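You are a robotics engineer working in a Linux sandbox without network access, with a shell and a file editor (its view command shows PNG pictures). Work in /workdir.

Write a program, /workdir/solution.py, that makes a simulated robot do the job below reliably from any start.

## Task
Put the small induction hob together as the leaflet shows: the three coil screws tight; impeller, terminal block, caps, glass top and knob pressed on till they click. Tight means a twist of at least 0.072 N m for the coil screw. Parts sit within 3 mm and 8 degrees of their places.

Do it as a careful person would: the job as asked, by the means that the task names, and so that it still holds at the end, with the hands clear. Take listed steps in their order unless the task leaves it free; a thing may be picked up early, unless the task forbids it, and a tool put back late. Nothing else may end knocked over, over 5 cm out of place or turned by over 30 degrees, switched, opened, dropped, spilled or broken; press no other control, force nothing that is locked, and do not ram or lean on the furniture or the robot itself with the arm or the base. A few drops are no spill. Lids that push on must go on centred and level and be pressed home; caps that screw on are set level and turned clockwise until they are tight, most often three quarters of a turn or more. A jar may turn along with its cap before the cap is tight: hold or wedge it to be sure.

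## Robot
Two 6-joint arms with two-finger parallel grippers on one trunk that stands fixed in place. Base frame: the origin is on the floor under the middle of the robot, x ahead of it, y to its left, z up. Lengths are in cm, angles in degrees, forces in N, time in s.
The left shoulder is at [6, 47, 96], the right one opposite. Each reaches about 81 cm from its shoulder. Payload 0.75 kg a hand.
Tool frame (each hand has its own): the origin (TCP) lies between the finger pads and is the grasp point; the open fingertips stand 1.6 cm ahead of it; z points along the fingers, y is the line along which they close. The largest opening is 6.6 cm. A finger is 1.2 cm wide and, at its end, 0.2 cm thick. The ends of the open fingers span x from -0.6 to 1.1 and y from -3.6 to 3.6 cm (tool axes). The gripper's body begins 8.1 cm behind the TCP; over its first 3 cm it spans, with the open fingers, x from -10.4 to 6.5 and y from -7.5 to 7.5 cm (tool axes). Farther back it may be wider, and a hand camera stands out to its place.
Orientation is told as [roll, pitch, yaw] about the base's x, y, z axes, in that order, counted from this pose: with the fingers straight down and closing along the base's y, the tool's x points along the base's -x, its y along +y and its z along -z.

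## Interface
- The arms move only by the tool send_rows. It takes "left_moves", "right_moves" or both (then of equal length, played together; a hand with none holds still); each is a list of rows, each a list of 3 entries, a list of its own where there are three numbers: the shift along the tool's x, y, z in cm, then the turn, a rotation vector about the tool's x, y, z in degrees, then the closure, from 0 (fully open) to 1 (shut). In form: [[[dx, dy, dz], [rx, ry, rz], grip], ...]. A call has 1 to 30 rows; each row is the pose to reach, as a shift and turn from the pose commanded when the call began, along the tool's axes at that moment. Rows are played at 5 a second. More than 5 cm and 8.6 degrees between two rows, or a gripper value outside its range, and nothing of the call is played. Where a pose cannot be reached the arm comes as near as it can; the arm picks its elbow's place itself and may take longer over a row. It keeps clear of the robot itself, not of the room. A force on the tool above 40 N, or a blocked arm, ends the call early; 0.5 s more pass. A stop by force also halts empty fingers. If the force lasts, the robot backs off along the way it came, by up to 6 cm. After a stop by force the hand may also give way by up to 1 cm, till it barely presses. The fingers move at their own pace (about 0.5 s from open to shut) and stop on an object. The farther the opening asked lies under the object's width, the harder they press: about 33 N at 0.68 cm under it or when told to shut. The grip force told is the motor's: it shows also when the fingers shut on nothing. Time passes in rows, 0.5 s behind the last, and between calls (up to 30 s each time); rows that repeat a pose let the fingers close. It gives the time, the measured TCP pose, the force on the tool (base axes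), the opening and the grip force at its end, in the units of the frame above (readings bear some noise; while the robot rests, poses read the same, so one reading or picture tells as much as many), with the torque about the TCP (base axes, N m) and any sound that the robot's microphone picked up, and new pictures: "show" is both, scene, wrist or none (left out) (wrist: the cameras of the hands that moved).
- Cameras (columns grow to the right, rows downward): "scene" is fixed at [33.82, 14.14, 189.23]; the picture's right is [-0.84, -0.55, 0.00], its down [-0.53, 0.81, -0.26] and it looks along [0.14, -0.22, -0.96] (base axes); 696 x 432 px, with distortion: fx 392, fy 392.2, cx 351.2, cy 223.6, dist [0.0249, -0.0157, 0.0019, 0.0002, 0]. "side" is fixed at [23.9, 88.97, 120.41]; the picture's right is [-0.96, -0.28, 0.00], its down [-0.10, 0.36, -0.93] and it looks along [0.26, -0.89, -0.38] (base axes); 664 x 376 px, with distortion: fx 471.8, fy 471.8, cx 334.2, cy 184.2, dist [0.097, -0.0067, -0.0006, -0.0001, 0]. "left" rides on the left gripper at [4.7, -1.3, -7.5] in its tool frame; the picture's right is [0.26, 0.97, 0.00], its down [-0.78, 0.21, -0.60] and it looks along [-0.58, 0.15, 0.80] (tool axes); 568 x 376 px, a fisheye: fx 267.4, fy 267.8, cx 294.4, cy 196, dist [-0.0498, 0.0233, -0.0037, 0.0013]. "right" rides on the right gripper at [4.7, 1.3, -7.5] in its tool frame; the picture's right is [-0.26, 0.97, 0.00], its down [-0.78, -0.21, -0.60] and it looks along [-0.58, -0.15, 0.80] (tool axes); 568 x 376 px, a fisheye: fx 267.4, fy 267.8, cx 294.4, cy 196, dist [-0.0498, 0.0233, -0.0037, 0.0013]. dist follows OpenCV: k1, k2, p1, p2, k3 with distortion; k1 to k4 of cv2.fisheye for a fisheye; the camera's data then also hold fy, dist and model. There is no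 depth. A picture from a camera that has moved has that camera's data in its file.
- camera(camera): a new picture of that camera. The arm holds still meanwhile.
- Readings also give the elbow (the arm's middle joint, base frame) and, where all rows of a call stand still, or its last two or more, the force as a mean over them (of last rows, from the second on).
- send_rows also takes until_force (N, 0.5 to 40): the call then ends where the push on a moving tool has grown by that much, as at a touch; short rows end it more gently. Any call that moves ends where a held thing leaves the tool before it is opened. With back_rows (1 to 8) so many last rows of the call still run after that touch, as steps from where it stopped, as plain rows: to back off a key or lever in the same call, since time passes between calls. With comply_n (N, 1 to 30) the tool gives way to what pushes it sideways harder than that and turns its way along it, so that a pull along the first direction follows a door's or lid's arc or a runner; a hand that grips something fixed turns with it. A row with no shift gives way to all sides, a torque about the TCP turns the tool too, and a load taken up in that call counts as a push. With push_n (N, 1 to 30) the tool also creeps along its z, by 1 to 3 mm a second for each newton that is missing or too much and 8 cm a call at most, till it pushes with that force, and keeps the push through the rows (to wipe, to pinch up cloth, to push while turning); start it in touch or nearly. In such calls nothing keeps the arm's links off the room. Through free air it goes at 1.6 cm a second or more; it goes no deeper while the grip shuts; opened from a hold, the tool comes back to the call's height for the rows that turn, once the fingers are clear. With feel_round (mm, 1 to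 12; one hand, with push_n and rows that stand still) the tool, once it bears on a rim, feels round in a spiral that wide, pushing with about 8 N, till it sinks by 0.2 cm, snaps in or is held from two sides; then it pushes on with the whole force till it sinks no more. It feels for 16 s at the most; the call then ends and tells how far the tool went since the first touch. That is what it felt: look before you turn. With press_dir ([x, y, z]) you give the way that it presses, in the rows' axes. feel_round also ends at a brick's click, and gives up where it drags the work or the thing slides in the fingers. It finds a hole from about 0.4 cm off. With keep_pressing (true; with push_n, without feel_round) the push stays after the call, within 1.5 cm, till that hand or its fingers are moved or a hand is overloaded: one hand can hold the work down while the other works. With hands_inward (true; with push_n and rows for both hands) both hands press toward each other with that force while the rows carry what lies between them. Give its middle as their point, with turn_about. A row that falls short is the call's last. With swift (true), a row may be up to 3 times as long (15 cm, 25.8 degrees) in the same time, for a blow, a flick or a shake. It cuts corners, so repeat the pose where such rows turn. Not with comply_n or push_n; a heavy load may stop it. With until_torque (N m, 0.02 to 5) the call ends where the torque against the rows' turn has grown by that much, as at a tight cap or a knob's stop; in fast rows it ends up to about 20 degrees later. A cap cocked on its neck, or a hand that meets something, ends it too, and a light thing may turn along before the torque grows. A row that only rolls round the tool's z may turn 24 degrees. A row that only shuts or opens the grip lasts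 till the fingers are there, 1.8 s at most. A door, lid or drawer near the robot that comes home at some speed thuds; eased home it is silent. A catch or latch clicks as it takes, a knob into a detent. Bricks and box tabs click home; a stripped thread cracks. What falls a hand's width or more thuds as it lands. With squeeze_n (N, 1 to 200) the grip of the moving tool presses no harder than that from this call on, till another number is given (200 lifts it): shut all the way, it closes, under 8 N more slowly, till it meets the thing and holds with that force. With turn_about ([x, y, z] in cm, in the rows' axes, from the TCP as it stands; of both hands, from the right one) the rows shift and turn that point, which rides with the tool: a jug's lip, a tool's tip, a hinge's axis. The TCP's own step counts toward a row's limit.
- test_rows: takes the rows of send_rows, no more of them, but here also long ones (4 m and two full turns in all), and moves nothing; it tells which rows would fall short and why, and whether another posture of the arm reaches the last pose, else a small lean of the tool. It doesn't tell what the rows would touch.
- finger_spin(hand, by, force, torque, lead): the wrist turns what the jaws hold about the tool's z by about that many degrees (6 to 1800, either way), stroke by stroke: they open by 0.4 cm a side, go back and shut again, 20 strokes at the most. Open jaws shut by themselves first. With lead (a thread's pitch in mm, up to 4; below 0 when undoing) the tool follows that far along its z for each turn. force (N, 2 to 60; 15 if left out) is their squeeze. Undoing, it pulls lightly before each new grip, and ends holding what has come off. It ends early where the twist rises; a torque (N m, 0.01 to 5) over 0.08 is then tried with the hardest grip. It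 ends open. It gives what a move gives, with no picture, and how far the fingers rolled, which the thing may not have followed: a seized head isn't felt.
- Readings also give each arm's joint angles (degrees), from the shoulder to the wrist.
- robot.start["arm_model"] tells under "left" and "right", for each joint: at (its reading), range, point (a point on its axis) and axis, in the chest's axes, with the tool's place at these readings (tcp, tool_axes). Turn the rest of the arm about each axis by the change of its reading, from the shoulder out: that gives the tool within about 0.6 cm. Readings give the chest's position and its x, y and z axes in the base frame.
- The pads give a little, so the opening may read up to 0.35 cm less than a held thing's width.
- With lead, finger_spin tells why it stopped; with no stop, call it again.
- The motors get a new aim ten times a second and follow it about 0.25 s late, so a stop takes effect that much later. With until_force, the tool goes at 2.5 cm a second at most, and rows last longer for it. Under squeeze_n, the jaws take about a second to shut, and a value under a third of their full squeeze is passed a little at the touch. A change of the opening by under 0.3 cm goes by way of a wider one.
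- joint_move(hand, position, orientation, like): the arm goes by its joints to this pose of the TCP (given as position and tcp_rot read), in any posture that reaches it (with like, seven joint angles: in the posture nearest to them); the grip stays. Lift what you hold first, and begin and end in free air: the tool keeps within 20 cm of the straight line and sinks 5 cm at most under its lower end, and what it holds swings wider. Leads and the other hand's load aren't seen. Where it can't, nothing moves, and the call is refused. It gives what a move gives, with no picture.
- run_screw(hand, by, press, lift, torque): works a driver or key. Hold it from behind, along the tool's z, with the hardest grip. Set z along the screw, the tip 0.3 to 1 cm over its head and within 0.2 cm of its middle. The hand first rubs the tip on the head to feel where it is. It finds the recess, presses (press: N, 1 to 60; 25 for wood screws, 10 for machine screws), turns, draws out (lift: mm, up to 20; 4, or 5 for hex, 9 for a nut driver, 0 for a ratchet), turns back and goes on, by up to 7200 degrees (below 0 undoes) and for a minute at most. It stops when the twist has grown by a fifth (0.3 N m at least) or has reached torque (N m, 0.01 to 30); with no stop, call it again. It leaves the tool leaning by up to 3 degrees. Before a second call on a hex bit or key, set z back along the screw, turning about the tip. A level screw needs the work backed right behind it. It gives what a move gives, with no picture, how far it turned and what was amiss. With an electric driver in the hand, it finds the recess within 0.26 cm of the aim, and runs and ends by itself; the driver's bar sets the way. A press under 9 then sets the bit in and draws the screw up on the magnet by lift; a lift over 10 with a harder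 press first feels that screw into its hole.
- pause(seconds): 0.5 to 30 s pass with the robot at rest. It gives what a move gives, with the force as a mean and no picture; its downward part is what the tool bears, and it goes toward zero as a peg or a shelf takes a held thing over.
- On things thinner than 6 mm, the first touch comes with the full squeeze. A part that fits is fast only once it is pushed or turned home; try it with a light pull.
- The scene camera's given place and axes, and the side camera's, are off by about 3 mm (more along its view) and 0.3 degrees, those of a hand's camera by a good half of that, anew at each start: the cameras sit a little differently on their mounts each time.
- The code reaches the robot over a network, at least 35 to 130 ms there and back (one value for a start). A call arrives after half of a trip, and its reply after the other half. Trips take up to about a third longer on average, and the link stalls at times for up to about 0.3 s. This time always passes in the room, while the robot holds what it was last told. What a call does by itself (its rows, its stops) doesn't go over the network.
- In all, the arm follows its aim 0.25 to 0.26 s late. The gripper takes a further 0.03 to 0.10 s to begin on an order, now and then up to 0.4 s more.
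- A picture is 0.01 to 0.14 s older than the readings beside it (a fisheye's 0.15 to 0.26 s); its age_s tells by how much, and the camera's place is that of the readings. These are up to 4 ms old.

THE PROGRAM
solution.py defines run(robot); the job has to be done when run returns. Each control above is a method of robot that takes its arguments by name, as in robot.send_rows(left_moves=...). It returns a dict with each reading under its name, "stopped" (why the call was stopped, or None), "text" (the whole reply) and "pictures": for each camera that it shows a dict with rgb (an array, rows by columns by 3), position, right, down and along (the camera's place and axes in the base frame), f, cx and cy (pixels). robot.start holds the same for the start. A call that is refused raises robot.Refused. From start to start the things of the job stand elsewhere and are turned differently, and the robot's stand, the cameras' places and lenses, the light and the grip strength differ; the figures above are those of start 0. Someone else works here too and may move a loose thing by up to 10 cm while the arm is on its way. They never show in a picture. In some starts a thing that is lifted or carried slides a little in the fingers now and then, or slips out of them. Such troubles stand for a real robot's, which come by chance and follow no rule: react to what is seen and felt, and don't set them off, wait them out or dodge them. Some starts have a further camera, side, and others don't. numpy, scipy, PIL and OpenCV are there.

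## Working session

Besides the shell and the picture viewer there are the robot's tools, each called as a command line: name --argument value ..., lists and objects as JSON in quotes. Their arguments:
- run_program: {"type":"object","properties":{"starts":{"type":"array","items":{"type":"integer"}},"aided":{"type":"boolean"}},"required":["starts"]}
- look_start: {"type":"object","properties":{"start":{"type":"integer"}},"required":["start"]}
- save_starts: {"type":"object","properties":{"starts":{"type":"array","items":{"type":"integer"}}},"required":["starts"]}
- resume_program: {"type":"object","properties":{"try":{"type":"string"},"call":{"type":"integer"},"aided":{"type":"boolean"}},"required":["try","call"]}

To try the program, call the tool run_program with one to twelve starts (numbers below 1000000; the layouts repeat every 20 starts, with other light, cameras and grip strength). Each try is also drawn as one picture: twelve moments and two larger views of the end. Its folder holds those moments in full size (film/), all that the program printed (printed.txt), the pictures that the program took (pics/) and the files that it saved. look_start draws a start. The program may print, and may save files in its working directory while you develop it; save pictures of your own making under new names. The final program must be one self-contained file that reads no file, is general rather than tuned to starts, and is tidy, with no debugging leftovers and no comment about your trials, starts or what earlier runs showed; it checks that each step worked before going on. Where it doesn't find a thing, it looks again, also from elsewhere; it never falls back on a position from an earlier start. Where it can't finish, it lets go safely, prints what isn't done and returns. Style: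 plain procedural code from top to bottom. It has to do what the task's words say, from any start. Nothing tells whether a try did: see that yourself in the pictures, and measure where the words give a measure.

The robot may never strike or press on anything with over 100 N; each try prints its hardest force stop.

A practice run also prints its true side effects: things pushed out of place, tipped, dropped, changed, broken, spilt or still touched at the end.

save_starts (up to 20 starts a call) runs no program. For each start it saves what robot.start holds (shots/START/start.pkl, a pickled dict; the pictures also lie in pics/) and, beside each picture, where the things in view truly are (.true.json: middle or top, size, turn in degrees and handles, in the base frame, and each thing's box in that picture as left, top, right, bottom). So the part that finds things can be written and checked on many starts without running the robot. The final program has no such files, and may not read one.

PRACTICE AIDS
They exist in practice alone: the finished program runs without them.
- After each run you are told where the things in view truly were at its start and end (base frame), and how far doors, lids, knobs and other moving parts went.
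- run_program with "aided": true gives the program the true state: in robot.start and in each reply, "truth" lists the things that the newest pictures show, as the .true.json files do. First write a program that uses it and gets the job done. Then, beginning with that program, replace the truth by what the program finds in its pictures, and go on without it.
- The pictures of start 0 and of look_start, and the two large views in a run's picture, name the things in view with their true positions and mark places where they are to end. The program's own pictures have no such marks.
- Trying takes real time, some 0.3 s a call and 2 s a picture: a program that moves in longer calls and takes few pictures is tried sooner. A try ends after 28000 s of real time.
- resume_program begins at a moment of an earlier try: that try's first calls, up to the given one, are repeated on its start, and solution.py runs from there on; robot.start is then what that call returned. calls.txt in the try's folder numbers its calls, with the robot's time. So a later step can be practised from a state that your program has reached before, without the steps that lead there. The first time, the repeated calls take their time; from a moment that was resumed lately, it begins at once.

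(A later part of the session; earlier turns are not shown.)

```bash
cd /workdir && cat src/f_plan.py src/g_slide.py
```

```text
# ----------------------------------------------------------------------------
# Planning: how to hold each part, and where the base has to stand for it
# ----------------------------------------------------------------------------

LEANS = np.array([0, 8, 14, 20, 25, 30, 35])
BASE_PLAN = [block(0, 0, 14.5, 12, 0, WALL.top)]

# Gripper's body, hand camera and bracket: least and most x, half width, and nearest z in the tool's frame.
BODY = [(-3.5, 3.5, 7.5, -8.1), (2.5, 6.8, 3.5, -7.0), (-10.4, -3, 2.6, -8.5)]

# take: the tool in the part's frame as it is picked up; put: the same as it is set in.
Way = namedtuple("Way", "arm grip take put cost")


@functools.cache
def hand_cloud(gap):
    corners = finger_sections(gap, np.arange(FINGER[0, 0], FINGER[-1, 0], -0.35))
    points = [corners.reshape(-1, 3), ((corners + corners[:, :, [1, 3, 0, 2]]) / 2).reshape(-1, 3)]
    for x0, x1, half, z in BODY:
        points.append(list(itertools.product(np.linspace(x0, x1, 6), np.arange(-half, half + 0.1, half / round(half)), (z, z - 2.5))))
    return np.vstack(points)


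def clearance(poses, gap, things):
    """Room to spare round the hand at each pose; the farther from the fingertips, the more is asked for."""
    cloud = hand_cloud(gap)
    margins = np.minimum(0.12 * (FINGERTIP[2] - cloud[:, 2]), 0.6)
    points = cloud @ poses[:, :3, :3].swapaxes(1, 2) + poses[:, None, :3, 3]
    room = np.ones(points.shape[:2])
    for thing in things:
        local = carry(inv(thing.pose), points)
        near = (local[..., 2] < max(solid.z1 for solid in thing.shape) + 1.5) & (norm(local[..., :2], axis=-1) < radius_of(thing.shape) + 1.5)
        room[near] = np.minimum(room[near], distance_to(thing.shape, local[near]))
    return (room - margins).min(1)


def radius_of(shape):
    return max(norm(outline(solid)[0], axis=1).max() for solid in shape)


def strain(arm, poses):
    """How awkward it is for an arm to work at each pose: stretched out, or with the wrist rolled far."""
    wrists = wrist_of(arm, poses)
    stretch = norm(wrists, axis=-1)
    roll = abs(wrap(bearing(poses[..., :2, 1].T) - 90 - bearing(wrists.T))).T
    cost = (np.maximum(stretch - 54, 0) / 3) ** 2 + (roll / 150) ** 2
    return np.where((stretch < REACH - 0.3) & (roll < 155), cost, np.inf)


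def distance_in_plan(plan, poses, points):
    points = points[np.unique((points[:, :2] / 0.6).round(), axis=0, return_index=True)[1]]
    local = (points - poses[:, None, :3, 3]) @ poses[:, :3, :3]
    return distance_to([solid._replace(z0=-99, z1=99) for solid in plan], local).min(1)


def room_for(plan, poses, things):
    """How far a shape stays from the things, seen from above, at each of its poses."""
    room = np.full(len(poses), np.inf)
    for thing in things:
        points = np.vstack([outline(solid)[0] for solid in thing.shape if "o" in solid.use])
        points = carry(thing.pose, np.insert(points, 2, 0, axis=1))
        points = points[cdist(points[:, :2], poses[:, :2, 3]).min(1) < radius_of(plan) + 2]
        if len(points):
            room = np.minimum(room, distance_in_plan(plan, poses, points))
    return room


def inside_board(points):
    """How far points lie inside the board's rim."""
    return (BOARD[0][2:4] - abs(carry(inv(bench.board.pose), points)[..., :2])).min(-1)


def stands_firm(poses):
    """Whether the base has all its feet on the board."""
    feet = np.array([(x, y, 0) for x in (12.7, -12.7) for y in (10.3, -10.3)])
    return (inside_board(feet @ poses[:, :3, :3].swapaxes(1, 2) + poses[:, None, :3, 3]) > -0.2).all(1)


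def lying_about():
    """All that is on the board beside the hob."""
    return [thing for thing in bench.things if thing is not bench.base] + bench.rests


def pose_grid(xs, ys, yaws):
    return np.array([shift(x, y) @ turn(z=yaw) for x, y, yaw in itertools.product(xs, ys, yaws)])


def turning_place():
    """Where the base can turn right round, hanging least over the board's rim, once the glass is aside."""
    places = bench.home @ pose_grid(np.arange(-8, 8, 0.25), np.arange(-8, 8, 0.25), [0])
    others = [thing for thing in lying_about() if thing is not bench.glass]
    room = room_for([drum(0, 0, radius_of(BASE_PLAN), 0, 1)], places, others)
    merit = 10 * np.minimum(room, 0.8) + inside_board(places[:, :3, 3]) - 0.1 * norm((places - bench.home)[:, :2, 3], axis=1)
    return places[merit.argmax(), :3, 3]


def grasp(grip, yaw, lean):
    """The tool in a part's frame, with the lowest corner of the fingertips at the grip's height."""
    sine = np.sin(np.radians(lean))
    return hand_at(np.add(grip.tip, (*polar(min(1.2 * sine, 0.3), yaw), 0.53 * sine)), yaw, lean)


def ways_to_fit(part, seat, hob, loose):
    """All the ways to hold a part that are clear both where it lies and at its seat among the hob's parts."""
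    ways = []
    for grip in KINDS[part.name].grips:
        for lean in LEANS[LEANS <= grip.lean]:
            grasps = np.array([grasp(grip, yaw, lean) for yaw in grip.yaws or ALL_ROUND])
            room_here = clearance(part.pose @ grasps, grip.opening, loose)
            room_there = clearance(seat @ grasps, grip.opening, [thing_at(hob, np.eye(4))])
            for arm in arms.values():
                costs = np.where(room_here > 0, strain(arm, part.pose @ grasps), np.inf) + (lean / 18) ** 2
                for i in np.flatnonzero(room_there > 0):
                    k = i if grip.yaws else costs.argmin()
                    if costs[k] < np.inf:
                        ways.append(Way(arm, grip, grasps[k], grasps[i], costs[k]))
    return ways


def costs_of(ways, part, seat, stations, margin):
    """The cost of each way (rows) with the base at each station (columns), where its wall may bar the pick."""
    costs = np.full((len(ways) + 1, len(stations)), np.inf)
    for row, way in zip(costs, ways):
        row[:] = way.cost + strain(way.arm, stations @ seat @ way.put)
        close = (row < np.inf) & (norm((stations - part.pose)[:, :2, 3], axis=1) < 35)
        points = carry(part.pose @ way.take, hand_cloud(way.grip.opening))
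        points = points[points[:, 2] < level() + WALL.top + 0.6]
        row[close] += np.where(distance_in_plan(BASE_PLAN, stations[close], points) < margin, np.inf, 0)
    return costs


def driving_lean(arm, heads):
    """How far the driver has to lean for the arm to reach screw heads at these points."""
    length = HAND + BELLY + 0.5
    wrists = heads + (0, 0, length) - arm.shoulder - arm.errors[6:9]
    return np.degrees(np.maximum(norm(wrists[..., :2], axis=-1) - np.sqrt(57.6 ** 2 - wrists[..., 2] ** 2), 0) / length)


def next_of(name, things):
    """Of the things of a kind, the one that is most in the base's way."""
    return min((thing for thing in things if thing.name == name), key=lambda thing: norm((thing.pose - bench.home)[:3, 3]))


def nearest_arm(thing):
    return min(arms.values(), key=lambda arm: norm(thing.pose[:3, 3] - arm.shoulder))


def plan_stations(steps):
    """The base's pose for each of the steps that makes the whole of them easiest, counting its moves."""
    middle = turning_place()
    offsets = pose_grid(np.arange(-11, 3, 0.5), np.arange(-12, 12, 0.5), range(0, 360, 30))
    stations = shift(*middle) @ turn(z=yaw_of(bench.home)) @ offsets
    stations = np.vstack([[bench.base.pose], stations[stands_firm(stations)]])
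    loose = lying_about()
    hob = bench.base.shape
    free = {id(thing): room_for(BASE_PLAN, stations, [thing]) > 0.45 for thing in loose}
    yaws = np.array([yaw_of(station) for station in stations]).round()
    tables = []
    for name, place, how in steps:
        usable = np.all(list(free.values()), axis=0)
        usable[0] = True
        loose = [thing for thing in loose if id(thing) in free]
        part = next_of(name, loose)
        if how == "drive":
            leans = driving_lean(nearest_arm(part), (stations @ (*place, 1))[:, :3])
            tables.append(np.where(usable, np.where(leans < 8.5, (leans / 4) ** 2, 100), 1e3))
            continue
        costs = np.full(len(stations), 1e3)
        ways = ways_to_fit(part, shift(*place), hob, loose)
        costs[usable] = costs_of(ways, part, shift(*place), stations[usable], 1.2).min(0).clip(0, 100)
        tables.append(costs)
        hob = hob + moved(part.shape, *place)
        del free[id(part)]
    ahead, choices = np.zeros(len(stations)), []
    for costs in tables[::-1]:
        here = costs + ahead
        ahead, choice = here.copy(), np.arange(len(stations))
        for yaw in set(yaws):
            elsewhere = here + 1.5 + abs(wrap(yaws - yaw)) / 30
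            better = (yaws == yaw) & (here > elsewhere.min())
            ahead[better], choice[better] = elsewhere.min(), elsewhere.argmin()
        choices.append(choice)
    return stations[list(itertools.accumulate(choices[::-1], lambda at, choice: choice[at], initial=0))[1:]]


# ----------------------------------------------------------------------------
# Getting about, and sliding the base and the glass over the board
# ----------------------------------------------------------------------------

def aloft(arm, pose):
    """The pose, raised so that the hand and what it holds are clear of everything on the board."""
    lowest = tip_of(pose)[2] if arm.held is None else min(tip_of(pose)[2], (pose @ arm.held)[2, 3] + 1)
    return shift(z=max(level() + 11.5 - lowest, 0)) @ pose


def travel(goals):
    """Take one hand or both up, across and down to their goals; a hand without a goal first gets out of the way."""
    for hand, arm in arms.items():
        if hand not in goals and norm(miss(arm, rest_pose(arm))) > 3:
            go_through({hand: [aloft(arm, aimed(arm)), rest_pose(arm)]}, 4)
    if goals:
        go_through({hand: [aloft(arms[hand], aimed(arms[hand])), aloft(arms[hand], goal), goal] for hand, goal in goals.items()})


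def on_board(pose):
    return shift(*pose[:2, 3], level()) @ turn(z=yaw_of(pose))


def is_near(pose, goal, distance):
    return norm((goal - pose)[:2, 3]) < distance and abs(wrap(yaw_of(goal) - yaw_of(pose))) < 4.3 * distance


def track(poses):
    """Closely spaced poses on the board that lead through the given ones."""
    path = [on_board(poses[0])]
    for start, goal in zip(poses, poses[1:]):
        way, angle = (goal - start)[:2, 3], wrap(yaw_of(goal) - yaw_of(start))
        count = int(round(max(norm(way) / 0.8, abs(angle) / 3)))
        path += [on_board(shift(*way * i / count) @ start @ turn(z=angle * i / count)) for i in range(1, count + 1)]


def wall_holds():
    """Tool poses in the base's frame that pinch the top of its wall."""
    holds = []
    for side in range(4):
        depth, half = (WALL.y, WALL.x) if side % 2 else (WALL.x, WALL.y)
        for along, facing, lean, cant in itertools.product(np.linspace(2.1 - half, half - 2.1, 11), (90, -90), (0, 15, 30), (0, 12, -12)):
            holds.append(turn(z=90 * side) @ shift(depth, along, WALL.top - 0.9) @ turn(y=cant) @ hand_at((0, 0, 0), facing, lean))
    return np.array(holds)


def stroke_costs(arm, holds, path, gap):
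    """For each hold (rows), the worst strain from the path's start up to each of its poses (columns)."""
    costs = strain(arm, path @ holds[:, None]) + (np.array([tilt_of(hold @ DOWN) for hold in holds])[:, None] / 25) ** 2
    usable = np.flatnonzero(costs[:, 0] < np.inf)
    costs[usable[clearance(path[0] @ holds[usable], gap, bench.things + bench.rests) < 0.1]] = np.inf
    return np.maximum.accumulate(costs, axis=1)


def plan_stroke(path):
    """Holds for both hands that take the base farthest along a path, and the number of poses that they cover."""
    holds = wall_holds()
    left, right = (stroke_costs(arm, holds, path, 1.8) for arm in arms.values())
    bodies = (holds @ (-2, 0, -10, 1))[:, :3]
    apart = cdist(tip_of(holds), tip_of(holds))
    spans = np.where((cdist(bodies, bodies) > 22) & (apart > 15), 40 / (apart + 1), np.inf)
    for end in np.flatnonzero(stands_firm(path) | (np.arange(len(path)) == len(path) - 1))[::-1]:
        pairs = left[:, end, None] + right[:, end] + spans
        if end and pairs.min() < np.inf:
            return dict(zip(arms, holds[list(np.unravel_index(pairs.argmin(), pairs.shape))])), end + 1
    raise Setback("no hold on the base")


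def sliding_loads(tips, start, goal, friction):
    """Forces at one or two fingertips that slide a thing on four feet from one pose toward another."""
    feet = polar(16, np.arange(45, 360, 90)).T @ np.eye(2, 3)
    pulls = carry(goal, feet) - carry(start, feet)
    pulls *= friction / 4 / (norm(pulls, axis=1, keepdims=True) + 1e-9)
    moment = np.cross(carry(start, feet) - tips.mean(0), pulls).sum(0) * (0, 0, 1)
    levers = tips - tips.mean(0)
    return pulls.sum(0) / len(tips) + np.cross(moment, levers) / ((levers ** 2).sum() + 1e-9)


def felt_pose(holds):
    """Where the hands have the thing that they hold."""
    poses = [arms[hand].pose @ inv(hold) for hand, hold in holds.items()]
    tips, points = tip_of(np.array([arms[hand].pose for hand in holds])), tip_of(np.array(list(holds.values())))
    yaw = bearing(tips[1] - tips[0]) - bearing(points[1] - points[0]) if len(holds) > 1 else yaw_of(poses[0])
    return shift(*tips.mean(0)) @ turn(z=yaw) @ shift(*-points.mean(0))


def take_hold(thing, holds, opening, width):
    """Look where a large thing stands and grip it; gives the holds as they came out."""
    hands = [arms[hand] for hand in holds]
    for arm in hands:
        arm.grip = closure(opening)
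    travel({hand: shift(z=4) @ thing.pose @ hold for hand, hold in holds.items()})
    confirm(thing, [look(arm) for arm in hands])
    go_through({hand: [shift(z=2.4) @ thing.pose @ hold] for hand, hold in holds.items()})
    for arm in hands:
        learn_lead(arm)
    go_through({hand: [shift(z=z) @ thing.pose @ hold for z in (2.2, 0)] for hand, hold in holds.items()}, 0.8)
    if max(miss(arm, aimed(arm))[2] for arm in hands) > 0.45:
        raise Setback(f"the fingers landed on the {thing.name}")
    set_gap(hands, 0)
    if max(abs(arm.gap - width) for arm in hands) > 0.3 + 0.03 * width:
        raise Setback(f"the fingers missed the {thing.name}")
    return {arm.name: inv(on_board(thing.pose)) @ arm.pose for arm in hands}


def let_go(hands, opening):
    """Stop pushing, open the fingers where they are, and lift them clear."""
    relax(hands)
    set_gap(hands, opening)
    for arm in hands:
        arm.held = None
        creep(arm, shift(z=0.8) @ aimed(arm))
    go_through({arm.name: [shift(z=2.7) @ aimed(arm)] for arm in hands}, 1.2)


def slide(thing, holds, path, friction):
    """Slide a held thing along a path, pulling the harder the more it trails."""
    hands = [arms[hand] for hand in holds]
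    extra = np.zeros((len(hands), 3))
    for poses in np.array_split(path[1:], np.ceil((len(path) - 1) / 3)):
        loads = sliding_loads(tip_of(np.array([arm.pose for arm in hands])), thing.pose, poses[-1], friction) + extra
        for arm, load in zip(hands, loads):
            arm.load = np.r_[load[:2], -2.5 * (thing is bench.base)]
        follow({hand: poses @ hold for hand, hold in holds.items()})
        thing.pose = on_board(felt_pose(holds))
        lags = -np.array([miss(arm, aimed(arm)) for arm in hands])
        note("slide", six_of(thing.pose)[[0, 1, 5]], six_of(poses[-1])[[0, 1, 5]], lags.ravel(), loads[:, :2].ravel())
        if norm(lags, axis=1).max() > 3.5:
            raise Setback(f"the {thing.name} does not slide")
        extra = np.clip(extra + 0.5 * lags, -5, 5)


def base_path(start, goal):
    """Straight to the goal or, to turn, by way of the turning place, with the feet kept on the board where there is room."""
    if abs(wrap(yaw_of(goal) - yaw_of(start))) < 8:
        return track([start, goal])
    middle = turning_place()
    path = track([start, *[shift(*middle) @ turn(z=yaw_of(pose)) for pose in (start, goal)], goal])
    inward = max((polar(0.25, angle) for angle in range(0, 360, 10)), key=lambda way: inside_board(middle + (*way, 0)))
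    room = np.cumprod([room_for(BASE_PLAN, shift(*inward * i) @ path, lying_about()) > 1 for i in range(1, 10)], axis=0).sum(0)
    room[[0, -1]] = 0
    numbers = np.arange(len(path))
    return np.array([shift(*inward * (room + abs(numbers - i)).min()) @ path[i] for i in numbers])


def move_base(station):
    """Bring the base to a station, stroke by stroke."""
    base = bench.base
    for _ in range(12):
        if is_near(base.pose, station, 0.7):
            return
        path = base_path(base.pose, station)
        holds, count = plan_stroke(path)
        slide(base, take_hold(base, holds, 1.8, 0.4), path[:count], 8.5)
        let_go(arms.values(), 1.8)
    raise Setback("the base does not get to its station")


def handle_holds(sides=(1, -1)):
    """Tool poses in the glass's frame that span a handle."""
    return np.array([hand_at((HANDLE_X, side * 13.3 + np.sign(facing) * 0.9 * np.tan(np.radians(lean)), 0.85), facing, lean)
                     for side in sides for facing in (90, -90) for lean in range(0, 40, 5)])


def move_glass(goal, tolerance):
    """Slide the glass to a place on the board by one of its handles."""
    glass, holds = bench.glass, handle_holds()
    for _ in range(5):
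        if is_near(glass.pose, goal, tolerance):
            return
        path = track([glass.pose, goal])
        costs = np.array([stroke_costs(arm, holds, path, 6.3) for arm in arms.values()])
        count = (costs < np.inf).any((0, 1)).sum()
        if count < 2:
            break
        hand, i = np.unravel_index(costs[..., count - 1].argmin(), costs.shape[:2])
        arm = list(arms.values())[hand]
        slide(glass, take_hold(glass, {arm.name: holds[i]}, 6.3, 4.95), path[:count], 2)
        let_go([arm], 6.3)
    raise Setback("the glass does not get to its place")


def put_glass_aside():
    """Slide the glass away from the base, as far as the board bears it well."""
    away = polar(1, bearing((bench.glass.pose - bench.base.pose)[:2, 3]))
    goals = np.array([shift(*away * distance) @ on_board(bench.glass.pose) for distance in np.arange(0, 12, 0.5)])
    others = [thing for thing in lying_about() if thing is not bench.glass]
    fine = (inside_board(goals[:, :3, 3]) > 7) & (room_for(GLASS[:3], goals, others) > 1)
    move_glass(goals[np.cumprod(fine[1:]).sum()], 1.2)


def confirm(thing, views, doubt=0.3):
    """Correct a thing's pose by close pictures."""
    before = thing.pose
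    thing.pose = on_board(thing.pose)
    support = refit(thing, views, (doubt, doubt, 0.06, 0.12, 0.12, 4 * doubt), bench.things)
    note("confirm", thing.name, round(support, 2), six_of(inv(on_board(before)) @ thing.pose))
    if support < 0.35:
        raise Setback(f"the {thing.name} is not where it was")
```

```bash
cd /workdir && cat src/h_fit.py src/i_screws.py
```

```text
# ----------------------------------------------------------------------------
# Picking parts up and setting them in
# ----------------------------------------------------------------------------

# Where a seat may truly lie, beside the place that the pictures give.
SPOTS = 0.05 * np.array(list(itertools.product(range(-7, 8), repeat=2)))


def refit_part(part, views, spread):
    before = part.pose
    support = refit(part, views, np.multiply(spread, (1, 1, 1, 1, 1, bool(KINDS[part.name].period) + 1e-4)), bench.things)
    note("refit", part.name, round(support, 2), six_of(inv(before) @ part.pose))
    return support


def pick_up(part, way):
    """Look closely where a part is, grip it and lift it."""
    arm, grip = way.arm, way.grip
    arm.grip = closure(grip.opening)
    travel({arm.name: shift(z=3.5) @ part.pose @ way.take})
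    if refit_part(part, [look(arm)], FLAT) < 0.4:
        raise Setback(f"the {part.name} is not where it was")
    goal = part.pose @ way.take
    learn_lead(arm)
    go(arm, shift(z=2) @ goal, 1.5)
    home_in(arm, goal, (1.5, 0.9, 0.4, 0))
    note("at grasp", miss(arm, goal), arm.force)
    if miss(arm, goal)[2] > 0.3:
        raise Setback(f"the fingers landed on the {part.name}")
    set_gap([arm], 0)
    note("closed", miss(arm, goal), arm.gap)
    if abs(arm.gap - grip.width) > 0.25:
        raise Setback(f"the fingers missed the {part.name}")
    arm.held = shift(*-(miss(arm, goal) @ goal[:3, :3]) * (1, 0, 1)) @ inv(way.take)
    go(arm, shift(z=3) @ goal, 0.7)


def see_in_hand(arm, part):
    """Correct a held part's pose, as it can shift and swing between the pads; gives the view with the part masked."""
    view, pivot = look(arm), shift(*FINGERTIP - (0, 0, 0.4))

    def arrange(numbers):
        part.pose = view.tool.pose @ pivot @ nudge(numbers) @ inv(pivot) @ arm.held

    def fit(spread):
        arrange(np.zeros(6))
        numbers = adjust([sighting(view, part, bench.things)], arrange, spread)
        return support_of([sighting(view, part, bench.things)]), numbers

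    loose = KINDS[part.name].period > 0
    near = fit((0.15, 0.03, 0.08, 0.3 + loose, 1 + 3 * loose, 0.01 + 2 * loose))
    far = fit((0.5, 0.03, 0.4, 0.3 + loose, 6, 0.01 + 2 * loose))
    support, numbers = far if far[0] > near[0] + 0.12 else near
    note("in hand", round(support, 2), numbers, "far", round(far[0] - near[0], 2), far[1])
    arrange(numbers)
    arm.held = inv(view.tool.pose) @ part.pose
    if support < 0.33:
        raise Setback(f"the {part.name} is not seen in the hand")
    return blank_out([view], [part])[0]


def press(hands, forces):
    """Press down harder and harder till there is a click."""
    clicks = link.clicks
    for force in forces:
        if link.clicks == clicks:
            for arm in hands:
                arm.load = np.array([0, 0, -force])
            follow({arm.name: [shift(z=min(miss(arm, aimed(arm))[2], 0) - 0.04) @ aimed(arm)] * 2 for arm in hands})
            note("press", force, *[tip_of(arm.pose) for arm in hands], *[arm.force for arm in hands], link.clicks - clicks)
    for arm in hands:
        arm.load = np.zeros(3)


def hover_over(arm, part, seat):
    """Bring a held part close over its seat, looking at both on the way; gives the tool's pose that seats it."""
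    base = bench.base
    views = [see_in_hand(arm, part)]
    confirm(base, views, 0.15)
    learn_lead(arm)
    go(arm, shift(z=2.1) @ base.pose @ seat @ inv(arm.held), 1.5)
    confirm(base, [*views, see_in_hand(arm, part)], 0.15)
    mark()
    goal = base.pose @ seat @ inv(arm.held)
    note("room", clearance(goal[None], arm.gap, [base]), strain(arm, goal))
    if clearance(goal[None], arm.gap, [base])[0] < -0.2:
        raise Setback(f"the {part.name} has slid in the fingers")
    return goal


def set_in(arm, part, seat, how):
    """Lower a held part till it sits, trying next to each spot where it does not, and press it home if it is one that clicks."""
    clicks, odds = link.clicks, np.exp(-0.5 * (norm(SPOTS, axis=1) / 0.11) ** 2)
    travel({arm.name: shift(z=4) @ bench.base.pose @ seat @ inv(arm.held)})
    for _ in range(4):
        goal, heights = hover_over(arm, part, seat), (1.8, 1.4)
        for _ in range(4):
            aim = shift(*SPOTS[odds.argmax()]) @ goal
            home_in(arm, aim, heights)
            height = lower(arm, aim)
            if height < 0.42:
                if how == "click" and link.clicks == clicks:
                    press([arm], (8, 13, 18, 23))
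                note("seated", miss(arm, goal))
                if how == "set" or link.clicks > clicks:
                    return
            odds *= 1 - 0.7 * np.exp(-0.5 * (norm(SPOTS - miss(arm, goal)[:2], axis=1) / 0.09) ** 2)
            heights = (height + 0.7, height + 0.35)
        go(arm, shift(z=3.5) @ goal, 1)
    raise Setback(f"the {part.name} does not go in")


def check_seated(arm, part, seat):
    """Look whether a part that has been let go sits in its place."""
    view = look(arm)
    part.pose = bench.base.pose @ seat
    confirm(bench.base, [view], 0.15)
    part.pose = bench.base.pose @ seat
    support = refit_part(part, [view], (0.1, 0.1, 0.15, 2, 2, 2))
    mark()
    error = six_of(inv(bench.base.pose @ seat) @ part.pose)
    if support < 0.35 or norm(error[:3]) > 0.3 or norm(error[3:]) > 8:
        raise Setback(f"the {part.name} does not sit right")


def set_down(arm, place):
    """Stand what the hand holds at a place."""
    goal = place @ inv(arm.held)
    travel({arm.name: shift(z=2) @ goal})
    home_in(arm, goal, (1.6, 1.2))
    lower(arm, goal)


def fit_part(name, place, how):
    part, seat = next_of(name, bench.things), shift(*place)
    ways = ways_to_fit(part, seat, bench.base.shape, bench.things + bench.rests)
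    costs = [way.cost + strain(way.arm, bench.base.pose @ seat @ way.put) for way in ways]
    if min(costs, default=np.inf) == np.inf:
        raise Setback(f"there is no way to get the {name} to its seat")
    way = ways[np.argmin(costs)]
    arm = way.arm
    note("----", name, arm.name, round(tilt_of(way.take @ DOWN)), min(costs))
    pick_up(part, way)
    source = part.pose @ way.take @ inv(way.put)
    arm.held = arm.held @ way.take @ inv(way.put)
    try:
        set_in(arm, part, seat, how)
    except Setback:
        if arm.gap > way.grip.width / 2:
            set_down(arm, source)
        raise
    let_go([arm], way.grip.opening)
    check_seated(arm, part, seat)
    build_in(part, place)


def build_in(part, place):
    """From now on the part counts as a piece of the base."""
    bench.things = [thing for thing in bench.things if thing is not part]
    bench.base.shape = bench.base.shape + moved(part.shape, *place)


# ----------------------------------------------------------------------------
# The screwdriver
# ----------------------------------------------------------------------------

# The driver in the tool's frame when it is held from behind, and how far it is swung from there when it is picked up.
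STRAIGHT = shift(z=BELLY + 0.6) @ turn(y=180) @ turn(z=90)
PICK_SWING = -42

# N m: where a screw begins to bite, and where it is surely tight.
SNUG, TIGHT = 0.06, 0.14


def swung(held, angle):
    """The held driver, swung between the pads about its widest place."""
    pivot = shift(*carry(held, (0, 0, BELLY)))
    return pivot @ turn(y=angle) @ inv(pivot) @ held


def see_driver(arm):
    """Correct the driver's pose in the hand; gives the view with the driver masked."""
    view = look(arm)
    driver = thing_at(moved(UPRIGHT_DRIVER, 0, 0, -BELLY), view.tool.pose @ arm.held @ shift(z=BELLY))
    support = refit(driver, [view], (0.05, 0.15, 0.15, 3, 1, 1))
    arm.held = inv(view.tool.pose) @ driver.pose @ shift(z=-BELLY)
    note("driver", round(support, 2), arm.held[:3, 3], carry(arm.held, (0, 0, BELLY)))
    if support < 0.35:
        raise Setback("the screwdriver has shifted in the hand")
    return blank_out([view], [driver])[0]


def see_lying(arm):
    """Correct the driver's place on the board by a close picture."""
    travel({arm.name: bench.driver.pose @ hand_at((0, 0, 6), -90, -15)})
    lying = thing_at(UPRIGHT_DRIVER, bench.driver.pose @ LYING)
    support = refit(lying, [look(arm)], (0.5, 0.08, 0.5, 0.7, 4, 0.5))
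    note("lying", support, six_of(inv(bench.driver.pose) @ lying.pose @ inv(LYING)))
    if support < 0.45:
        raise Setback("the screwdriver is not where it was")
    bench.driver.pose = shift(z=bench.driver.pose[2, 3] - level()) @ on_board(lying.pose @ inv(LYING))


def beside_board(pose):
    """The place on the table beyond the board's nearer end."""
    local = inv(bench.board.pose) @ pose
    local[1:3, 3] = np.sign(local[1, 3]) * (BOARD[0].hy + 7.5), BOARD[0].z0
    return bench.board.pose @ local


def take_driver(arm):
    """Pick the lying driver up by its handle, aslant."""
    arm.grip = closure(4.8)
    held = shift(x=0.25) @ swung(STRAIGHT, PICK_SWING)
    see_lying(arm)
    goal = bench.driver.pose @ LYING @ inv(held)
    go_through({arm.name: [shift(z=z) @ goal for z in (4.5, 3)]})
    home_in(arm, goal, (2.4, 1.6, 0.7, 0))
    set_gap([arm], 0)
    if abs(arm.gap - 3.35) > 0.3:
        raise Setback("the fingers missed the screwdriver")
    arm.held = held
    go(arm, shift(z=7) @ goal)


def straighten_driver(arm):
    """Stand the held driver on its tip and swing the hand upright over it."""
    held, spot = arm.held, bench.driver.pose @ shift(y=-1)
    go(arm, shift(z=1.5) @ spot @ inv(held))
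    lower(arm, spot @ inv(held))
    spot = shift(*carry(arm.pose, held[:3, 3])) @ turn(z=yaw_of(spot))
    arm.load = np.array([0, 0, -7])
    follow({arm.name: [spot @ inv(swung(STRAIGHT, angle)) for angle in np.linspace(PICK_SWING, 2, 16)]})
    arm.load, arm.held = np.zeros(3), swung(STRAIGHT, 2)
    go(arm, shift(z=1.5) @ aimed(arm), 0.6)
    see_driver(arm)


def move_driver(arm, place):
    """Carry the lying driver to another place."""
    take_driver(arm)
    goal = place @ LYING @ inv(arm.held)
    go_through({arm.name: [shift(z=z) @ goal for z in (5, 1.5)]})
    lower(arm, goal)
    bench.driver.pose = place
    let_go([arm], 4.8)
    see_lying(arm)


def lay_driver_down(arm, place):
    """Set the upright driver's tip down at a place, and lower the handle so that it swings flat."""
    bench.driver.pose = place
    last = bench.driver.pose @ LYING @ inv(swung(STRAIGHT, PICK_SWING)) @ shift(*carry(STRAIGHT - arm.held, (0, 0, BELLY)))
    arc = [bench.driver.pose @ shift(0, *polar(BELLY, rise) - polar(BELLY, 10)) @ inv(bench.driver.pose) @ last for rise in np.linspace(50, 12, 14)]
    travel({arm.name: shift(z=2) @ arc[0]})
    go(arm, arc[0], 0.5)
    follow({arm.name: arc})
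    let_go([arm], 4.8)
    see_lying(arm)


def drive_screw(arm, place):
    """Run a screw down with quick strokes of the wrist till it bites, then with slow ones till it is tight."""
    head = np.add(place, (0, 0, 1.6))

    def pose_at(height, angle):
        point = carry(bench.base.pose, head)
        axis = turn(z=bearing(point - arm.shoulder)) @ turn(y=-driving_lean(arm, point))
        return shift(z=height) @ shift(*point) @ axis @ turn(z=angle) @ DOWN @ shift(*-arm.held[:3, 3])

    travel({arm.name: pose_at(2, 135)})
    snug = tight = False
    for _ in range(22):
        confirm(bench.base, [see_driver(arm)], 0.15)
        if norm(arm.held[:2, 3]) > 0.9 or arm.held[2, 3] < BELLY - 0.9:
            raise Setback("the screwdriver has shifted in the hand")
        if tight:
            return
        go(arm, pose_at(1.1, 135), 1)
        home_in(arm, pose_at(0, 135), (0.8, 0.5))
        touch = head[2] + lower(arm, pose_at(0, 135))
        note("touch", round(touch, 2), miss(arm, pose_at(0, 135)), arm.force)
        head[2] = np.clip(touch, head[2] - 0.25, head[2] + 0.1)
        stopped = roll(arm, 135, 4.5, until_torque=TIGHT) if snug else roll(arm, 270, until_torque=SNUG)
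        note("rolled", snug, stopped, arm.q[5], miss(arm, pose_at(0, 135)), arm.force)
        tight = snug and stopped and 0.45 < working_point(arm, arm.pose)[2] - carry(bench.base.pose, place)[2] < 1.15
        snug = stopped
        go(arm, shift(z=1.3) @ arm.pose, 0.5)
        roll(arm, -135 - arm.q[5])
    raise Setback("a screw does not get tight")


def tighten(place):
    """Take the driver, tighten one screw, and lay the driver down again."""
    arm = nearest_arm(bench.driver)
    take_driver(arm)
    try:
        straighten_driver(arm)
        drive_screw(arm, place)
    finally:
        if arm.gap > 2:
            lay_driver_down(arm, bench.driver_home)
```

```bash
cd /workdir && cat src/j_glass.py src/k_run.py dev/x8.py dev/lib.py mk.sh; cat dev/spy.py
```

```text
# ----------------------------------------------------------------------------
# The glass top, which takes both hands
# ----------------------------------------------------------------------------

GLASS_SEAT = shift(z=4.2)
KNOB_HOLE = (STRIP_X, SHAFT_Y, 2.55)

# Both hands lean in from outside, for only so do they reach the far handle.
CARRYING = {hand: hand_at((HANDLE_X, side * 12.7, 1.15), -side * 90, 40) for hand, side in (("left", 1), ("right", -1))}


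def carrying_strain(poses):
    return sum(strain(arms[hand], poses @ hold) for hand, hold in CARRYING.items())


def plan_closing():
    """Where the base and the glass have to stand for both hands to carry the one onto the other."""
    others = [thing for thing in lying_about() if thing is not bench.glass]
    stations = on_board(bench.home) @ pose_grid(np.arange(-8, 3, 0.5), np.arange(-10, 3, 0.5), range(-10, 11, 2))
    stations = stations[stands_firm(stations) & (room_for(BASE_PLAN, stations, others) > 0.6)]
    station = stations[(carrying_strain(stations @ GLASS_SEAT) + 0.6 * stations[:, 1, 3]).argmin()]
    base = thing_at([block(0, 0, 15.4, 13, 0, 5.3), drum(*KNOB_HOLE[:2], 1.5, 0, 8)], station)
    places = station @ pose_grid(range(-16, 0), range(26, 36), range(-50, 1, 5))
    places = places[(inside_board(places[:, :3, 3]) > 7) & (room_for(GLASS[:3], places, [base, *others]) > 0.6)]
    places = places[carrying_strain(places) < np.inf]
    for hold in CARRYING.values():
        places = places[clearance(places @ hold, 6.3, [base, *others]) > 0.1]
    if not len(places):
        raise Setback("there is no room to take the glass up")
    return station, places[carrying_strain(places).argmin()]


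def bear(holds, pose, step):
    go_through({hand: [pose @ hold] for hand, hold in holds.items()}, step)
    return carry(felt_pose(holds) - pose, KNOB_HOLE)


def steady(holds, pose):
    """Bring the carried glass to a pose and correct till the readings agree at the hole for the knob."""
    for attempt in range(12):
        error = bear(holds, pose, 0.5)
        note("steady", error, *[miss(arm, aimed(arm)) for arm in arms.values()], *[arm.force for arm in arms.values()])
        if norm(error * (1, 1, 0.4)) < 0.05 * (1 + attempt / 8):
            break
        for arm in arms.values():
            learn_lead(arm)


def fit_glass():
    base, glass, hands = bench.base, bench.glass, list(arms.values())
    station, place = plan_closing()
    move_base(station)
    move_glass(place, 0.7)
    for arm in hands:
        arm.grip = closure(6.3)
    travel({hand: shift(z=4) @ base.pose @ GLASS_SEAT @ hold for hand, hold in CARRYING.items()})
    confirm(base, [look(arm) for arm in hands])
    mark()
    keep("before")
    holds = take_hold(glass, CARRYING, 6.3, 4.95)
    start, seat = on_board(glass.pose), on_board(base.pose) @ GLASS_SEAT
    [look(arm) for arm in hands]
    look()
    for arm in hands:
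        arm.load = np.array([0, 0, 3.0])
    bear(holds, shift(z=10) @ start, 1)
    follow({hand: shift(z=10) @ track([start, seat]) @ hold for hand, hold in holds.items()})
    for height in (4, 2.3):
        steady(holds, shift(z=height) @ seat)
        glass.pose = felt_pose(holds)
        [look(arm) for arm in hands]
        look()
    keep("hover")
    for height in np.arange(2, -0.4, -0.3):
        error = bear(holds, shift(z=height) @ seat, 0.3)
        note("down", round(height, 1), error, *[miss(arm, aimed(arm)) for arm in arms.values()], *[arm.force for arm in arms.values()])
        if error[2] > 0.3:
            break
    glass.pose = felt_pose(holds)
    [look(arm) for arm in hands]
    look()
    if height < 0.4:
        press(hands, (5, 10, 14, 18, 22))
    let_go(hands, 6.3)
    [look(arm) for arm in hands]


# ----------------------------------------------------------------------------
# The whole job
# ----------------------------------------------------------------------------

def do_step(number):
    """Bring the base to where one of the steps inside it can be done, and do that step."""
    name, place, how = STEPS[number]
    if number not in bench.stations:
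        bench.stations = dict(enumerate(plan_stations(STEPS[number:]), number))
        note("stations", *[six_of(station)[[0, 1, 5]].round() for station in bench.stations.values()])
    move_base(bench.stations[number])
    if how == "drive":
        tighten(place)
    else:
        fit_part(name, place, how)


def lay_driver_aside():
    move_driver(nearest_arm(bench.driver), beside_board(bench.driver_home))


def put_driver_back():
    move_driver(nearest_arm(bench.driver), bench.driver_home)


def withdraw():
    """Open the fingers and take both hands clear of everything."""
    for arm in arms.values():
        let_go([arm], arm.gap + 0.9)
    if bench.board:
        travel({})


def take_stock():
    """After a setback: find out anew where everything on the board is."""
    if bench.things:
        locate_surely([thing for thing in bench.things if thing.pose[2, 3] > level() - 0.6], look_over())
        square_up()
        bench.stations = {}


def persevere(task, action, *arguments):
    """Try an action several times; gives whether it came off."""
    for attempt in range(4):
        try:
            if attempt:
                withdraw()
                take_stock()
            action(*arguments)
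            return True
        except (Setback, link.robot.Refused) as setback:
            print(f"Could not {task}: {setback}.")
            note("SETBACK", setback)
    return False


def list_tasks():
    return [
        ("find the parts", survey),
        ("slide the glass top aside", put_glass_aside),
        *[("tighten a screw" if how == "drive" else f"fit the {name}", do_step, number) for number, (name, _, how) in enumerate(STEPS)],
        ("lay the screwdriver aside", lay_driver_aside),
        ("fit the glass top", fit_glass),
        ("fit the knob", fit_part, "knob", (STRIP_X, SHAFT_Y, 6.9), "click"),
        ("put the screwdriver back", put_driver_back),
        ("take the hands clear", withdraw),
    ]


def run(robot):
    connect(robot)
    tasks = list_tasks()
    while tasks and persevere(*tasks[0]):
        tasks.pop(0)
    if tasks:
        persevere(*tasks.pop())
    print("Not done: " + ", ".join(task[0] for task in tasks) + "." if tasks else "The hob is put together.")
RESUME=None;FIRST=0;LAST=27
def main():
    for i,t in enumerate(list_tasks()):
        if FIRST<=i<=LAST:
            if not persevere(*t): return
            keep(f't{i+1}')
# loads the program's sources for offline work
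import sys,glob,pickle,time
sys.path.insert(0,'/workdir/dev')
from plot import save,plot
for _f in sorted(glob.glob('/workdir/src/*.py'),key=lambda f:f.replace('b_','b1')): exec(compile(open(_f).read(),_f,'exec'))
np.set_printoptions(suppress=True,linewidth=200,precision=2)
def bgr(v,gain=1.4): return (255*(np.asarray(v.lens['rgb'])[...,::-1]/255)**(1/gain)).astype(np.uint8)
def overlay(v,ss,scale=2,mask=True):
    im=cv2.resize(bgr(v),None,fx=scale,fy=scale,interpolation=cv2.INTER_CUBIC)
    if mask: cv2.drawContours(im,[c*scale for c in cv2.findContours(v.free.astype(np.uint8),cv2.RETR_LIST,1)[0]],-1,(255,255,0),1)
    for s in ss:
        if len(s[2]):
            sup=edge_offsets(*s,1.2)[2]
            for u,k in zip(project(v,carry(s[1].pose,s[2][:,:3])),sup): cv2.circle(im,tuple(((u+.5)*scale-.5).round().astype(int)),1,(0,255,0) if k>.4 else (255,0,255),-1)
    return im[::-1,::-1].copy() if v.arm else im
def load(run):
    L=pickle.load(open(glob.glob(f'/workdir/runs/{run}')[0]+'/log.pkl','rb'))
    connect(SimpleNamespace(start=L[0]));return L
def view_at(L,i):
    d=L[i];take_readings(d);c=list(d['pictures'])[0];p=d['pictures'][c]
    if isinstance(p['rgb'],tuple): p={**p,'rgb':cv2.imdecode(np.fromfile(p['rgb'][0],np.uint8,p['rgb'][2],offset=p['rgb'][1]),1)}
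    return view_of(p,arms.get(c))
TRUE=[('board',BOARD,55.77,-1.5,0),('base',BASE,59,-1.5,0),('glass',GLASS,59.2,27.5,0),('coil',COIL,64.3,-25.5,1),('module',MODULE,49.8,-23.5,1),('strip',STRIP,39.8,-1.5,1),('fan',FAN_FRAME,69.8,-41.5,0),('impeller',IMPELLER,60.3,-41.5,0),('terminal',TERMINAL,46.8,-34,0),('baffle',BAFFLE,46.8,-41.5,0),('holder',HOLDER,52.8,-43.5,0),('sensor',SENSOR,40.8,-32.5,.1),('knob',KNOB,40.8,-39,0)]+[('spring',SPRING,52.8,y,0) for y in(-34.5,-39)]+[('screw',SCREW,40.8,y,0) for y in(-17.5,-21.5,-25.5)]+[('cap',CAP,39.8,y,0) for y in(15,19.4,23.8,28.2)]
def true_things(): return [SimpleNamespace(name=n,shape=s,pose=shift(x,y,75.2+z)) for n,s,x,y,z in TRUE]
def sub(f,a,b):
    f='/workdir/src/'+f if '/' not in f else f
    s=open(f).read();assert a in s,(f,a);open(f,'w').write(s.replace(a,b))
def found(st='18'):
    L=load('016_start'+st);E,T=pickle.load(open(f'/workdir/dev/data/found{st}.pkl','rb'))
    D=shift(59,-1.5,75.2)@inv(T[1][1])
    bench.things=[thing_at(KINDS[n].shape,shift(*(D@p)[:3,3]),n) for n,p in T];bench.glass,bench.base=bench.things[:2];bench.home=bench.base.pose
    bench.board=thing_at(BOARD,shift(55.77,-1.5,75.2));bench.rests=[thing_at(KINDS[t.name].rest,t.pose) for t in bench.things if KINDS[t.name].rest]
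import types
_m=sys.modules['kit']=types.ModuleType('kit');_m.Solid=Solid;Solid.__module__='kit'
def state(run,name):
    load('016_start1');n,a,b=pickle.load(open(folder(run)+f'/state_{name}.pkl','rb'));arms.update(a);vars(bench).update(b);return n
def folder(run): return sorted(glob.glob('/workdir/runs/'+run.replace(':','_start')+'*'))[0]
def between(f,a,b,new):
    f='/workdir/src/'+f;s=open(f).read();i=s.index(a);j=s.index(b,i) if b else len(s);open(f,'w').write(s[:i]+new+s[j:])
#!/bin/bash
# mk.sh [harness] : builds solution.py
cd /workdir; cat $(ls src/*.py | sed 's/b_/b1_/' | sort | sed 's/b1_/b_/') ${1:+dev/spy.py dev/$1.py} > solution.py; python -m py_compile solution.py && wc -l solution.py
import pickle,time
np.set_printoptions(suppress=True,linewidth=200,precision=2)
LOG=[];TAG=['']
def stash(rgb,c):
    f=open('rgb.bin','ab');o=f.tell();b=cv2.imencode('.png',np.asarray(rgb,np.uint8),[cv2.IMWRITE_PNG_COMPRESSION,1])[1].tobytes();f.write(b);f.close();return (os.path.abspath('rgb.bin'),o,len(b))
class Spy:
    def __init__(s,r): s.r=r;s.start=r.start;s.Refused=r.Refused;s.last=r.start;s.note('start',{},r.start)
    def note(s,n,kw,r):
        if 'time' in r: s.last=r
        d={k:v for k,v in {**s.last,**r}.items() if k!='pictures'};d['pictures']={c:{**p,'rgb':stash(p['rgb'],c)} for c,p in (r.get('pictures') or {}).items()};d['tag']=TAG[0];d['call']=n;d['kw']={k:v for k,v in kw.items() if 'moves' not in k}
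        d['aim']={h:a.aim.copy() for h,a in arms.items() if hasattr(a,'aim')};d['cmd']={h:a.command for h,a in arms.items()};LOG.append(d)
        x=' | '.join(l for l in r['text'].split('\n') if not any(l.startswith(k) for k in ('time','left_','right_','chest','left joints allow','right joints allow')))
        if x and n not in('camera','start'): note('>>',x[:300])
        return r
    def __getattr__(s,n): return lambda **kw:s.note(n,kw,getattr(s.r,n)(**kw))
def say(a,t=''): print(len(LOG)-1,t,'t',link.time,'tip',carry(a.pose,FINGERTIP),'miss',miss(a,aimed(a)),'F',a.force,'gap',a.gap,a.grip_force)
import os,traceback,sys,types
_m=sys.modules['kit']=types.ModuleType('kit');_m.Solid=Solid;Solid.__module__='kit'
def keep(name):
    n=len(LOG)-1+BASECALL[0];pickle.dump((n,arms,vars(bench)),open(f'state_{name}.pkl','wb'));note('STATE',name,time.strftime('%H:%M:%S'),'cpu',round(time.process_time()))
BASECALL=[0]
def recall(path):
    _recall(path)
    for a in arms.values(): vars(a).setdefault("held",None)
    for t in bench.things:
        if t is not bench.base: t.shape=KINDS[t.name].shape
def _recall(path):
    n,a,b=pickle.load(open(path,'rb'));arms.update(a);vars(bench).update(b);BASECALL[0]=n
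_look=look;VIEWS=[]
def look(arm=None):
    v=_look(arm);VIEWS.append(dict(i=len(LOG)-1,t=link.time,hand=arm and arm.name,errors={h:a.errors for h,a in arms.items()},mounts={h:a.mount for h,a in arms.items()},board=bench.board and bench.board.pose,things=[(t.name,t.pose) for t in bench.things],solids=bench.base and list(bench.base.shape)));return v
def note(*words): print(round(link.time), f"c{len(LOG)-1+BASECALL[0]} v{len(VIEWS) - 1}", *[' '.join(str(round(w,2) if isinstance(w,float) else w).split()) for w in words], file=open("notes.txt", "a"))
def mark(): VIEWS[-1]['after']=[(t.name,t.pose) for t in bench.things]
def run(robot):
    spy=Spy(robot);link.robot=spy
    try:
        if RESUME: recall(RESUME);take_readings(robot.start)
        else: connect(spy)
        main()
    except Setback as e: print('SETBACK',e);note(traceback.format_exc())
    finally: pickle.dump(LOG,open('log.pkl','wb'));pickle.dump(VIEWS,open('views.pkl','wb'))
```

```bash
cd /workdir && cat dev/drv.py dev/show.py dev/sum.py; ls runs | tail -40; python dev/drv.py '043:*' | cut -c1-200 | head -90
```

```text
# drv.py RUN:start : the driver's story
import sys,glob,re
num=lambda s:[float(x) for x in re.findall(r'-?\d+\.?\d*',s)]
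F=lambda v,k=2:','.join(f'{x:.{k}f}'.replace('0.','.') if abs(x)<1 else f'{x:.{k}f}' for x in v)
for f in sorted(glob.glob('/workdir/runs/'+sys.argv[1].replace(':','_start'))):
  out=''
  for l in open(f+'/notes.txt'):
    m=re.match(r'(\d+) c(\d+) v(-?\d+) (.*)',l)
    if not m: continue
    t,c,v,s=m.groups();n=num(s)
    if s.startswith('lying'): out+=f'\n{t} c{c} v{v} ly{F(n[:1])}'
    elif s.startswith('driver'): out+=f' | v{v} d{F(n[:1])} {F(n[1:4],1)} b{F(n[4:5],1)}'
    elif s.startswith('touch'): out+=f' T{F(n[:1])} {F(n[1:3],1)} F{n[6]:.0f}'
    elif s.startswith('rolled'): out+=f' R{s.split()[1][0]}{s.split()[2][0]}{n[0]:.0f} {F(n[1:4],1)} F{n[6]:.0f}'
    elif s.startswith('STATE') and out: out+=f' [{s.split()[1]} c{c}]'
    elif s.startswith('SETBACK') and out: out+=' X:'+s[8:40]
  if out: print('==',f[-7:],out)
# show.py RUN cols size zoom idx... : crops round the fingertips with the model's edges; size 0 = whole
exec(open('/workdir/dev/lib.py').read())
def recorded(run):
    global L,VW
    L=pickle.load(open(folder(run)+'/log.pkl','rb'));VW=pickle.load(open(folder(run)+'/views.pkl','rb'));load('016_start1')
def get(k,after=True):
    d=VW[k]
    for h,a in arms.items(): a.errors=d['errors'][h];a.mount=d['mounts'][h]
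    v=view_at(L,d['i']);bench.board=thing_at(BOARD,d['board'])
    bench.things=[thing_at(KINDS[t[0]].shape,t[1],t[0]) for t in (d.get('after',d['things']) if after else d['things'])]
    for t in bench.things:
        if t.name=='glass top': bench.glass=t
        if t.name=='base':
            bench.base=t
            if isinstance(d.get('solids'),list): t.shape=d['solids']
    return v
def crop(v,k,size,zoom,marks=True,at=None):
    im=overlay(v,[sighting(v,t,bench.things) for t in bench.things] if marks else [],zoom,False)
    if size:
        u=project(v,carry(v.tool.pose,(.8,0,3)) if at is None else at);u=(np.array(v.image.shape[1::-1])-1-u)*zoom
        im=cv2.getRectSubPix(im,(int(size*zoom),int(size*zoom*.8)),tuple(u))
    cv2.putText(im,str(k),(5,22),0,.7,(0,255,255),2);return im
if __name__=='__main__' and len(sys.argv)>4 and 'show' in sys.argv[0]:
    recorded(sys.argv[1]);ims=[]
    for a in sys.argv[5:]:
        k=int(a.strip('n'));ims.append(crop(get(k),k,int(sys.argv[3]),int(sys.argv[4]),'n' not in a))
    save(ims,int(sys.argv[2]))
def cal026():
    recorded('026');V=[get(k) for k in range(len(VW))];E,B,P=pickle.load(open('/workdir/dev/data/cal026.pkl','rb'))
    set_errors(np.r_[E['left'],E['right']],V);bench.board.pose=B
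    for t,p in zip(bench.things,P): t.pose=p
    for v in V: mask_view(v)
    return V
# sum.py RUN:start... : the parts with anything odd
import sys,glob,re
num=lambda s:[float(x) for x in re.findall(r'-?\d+\.?\d*',s)]
F=lambda v:','.join(f'{x:.2f}'.replace('0.','.') for x in v)
ALL='all' in sys.argv
for f in sorted(glob.glob('/workdir/runs/'+sys.argv[1].replace(':','_start'))):
  out='';rows=[];odd=False;last=''
  for l in open(f+'/notes.txt'):
    m=re.match(r'(\d+) c(\d+) v(-?\d+) (.*)',l)
    if not m: continue
    t,c,v,s=m.groups();n=num(s)
    if s.startswith(('----','lying')):
        if (odd or ALL) and 'lying' not in out: rows.append(out)
        out=f'{t} v{v} {last} '+(' '.join(w[:5] for w in s.split()[1:]) if s[0]=='-' else 'lying');odd=False;nl=0
    elif s.startswith('closed'): out+=' g'+F(n[:3])
    elif s.startswith('in hand'): out+=' h'+F(n[:1])+('!'+F(n[1:6:2]) if n[7]>.12 else '');odd|=n[7]>.12
    elif s.startswith('room') and n[0]<-.05: out+=' R'+F(n[:1])
    elif s.startswith('lowered'): out+=' L'+F(n[1:4])+f' F{n[6]:.0f}';nl+=1;odd|=nl>2
    elif s.startswith('press') and n[-1]==1: out+=f' P{n[0]:.0f}'
    elif s.startswith('refit'): out+=' r'+F([n[0],max(map(abs,n[1:4]))])
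    elif s.startswith('confirm') and (n[0]<.6 or max(map(abs,n[1:3]))>.25): out+=' C'+F(n[:3])
    elif s.startswith('STATE'): last=f'[{s.split()[1]} c{c}]'
    elif s.startswith(('DOUBT','SETBACK')): out+=' '+s[:60];odd=True
  if (odd or ALL) and 'lying' not in out: rows.append(out)
  print('==',f[-7:],last);print('\n'.join(rows))
031_start8
031_start9
032_start18
033_start18
034_start18
035_start18
036_start18
037_start18
038_start18
039_start1
039_start10
039_start3
039_start6
040_start1
040_start10
040_start13
040_start14
040_start7
041_start13
042_start1
042_start10
043_start13
043_start15
043_start16
043_start19
044_start15
045_start19
046_start19
047_start19
047_start6
048_start15
048_start16
048_start19
048_start20
048_start21
048_start22
048_start23
048_start24
048_start25
048_start6Traceback (most recent call last):
  File "/workdir/dev/drv.py", line 14, in <module>
    elif s.startswith('rolled'): out+=f' R{s.split()[1][0]}{s.split()[2][0]}{n[0]:.0f} {F(n[1:4],1)} F{n[6]:.0f}'
                                                                                                       ~^^^
IndexError: list index out of range
```

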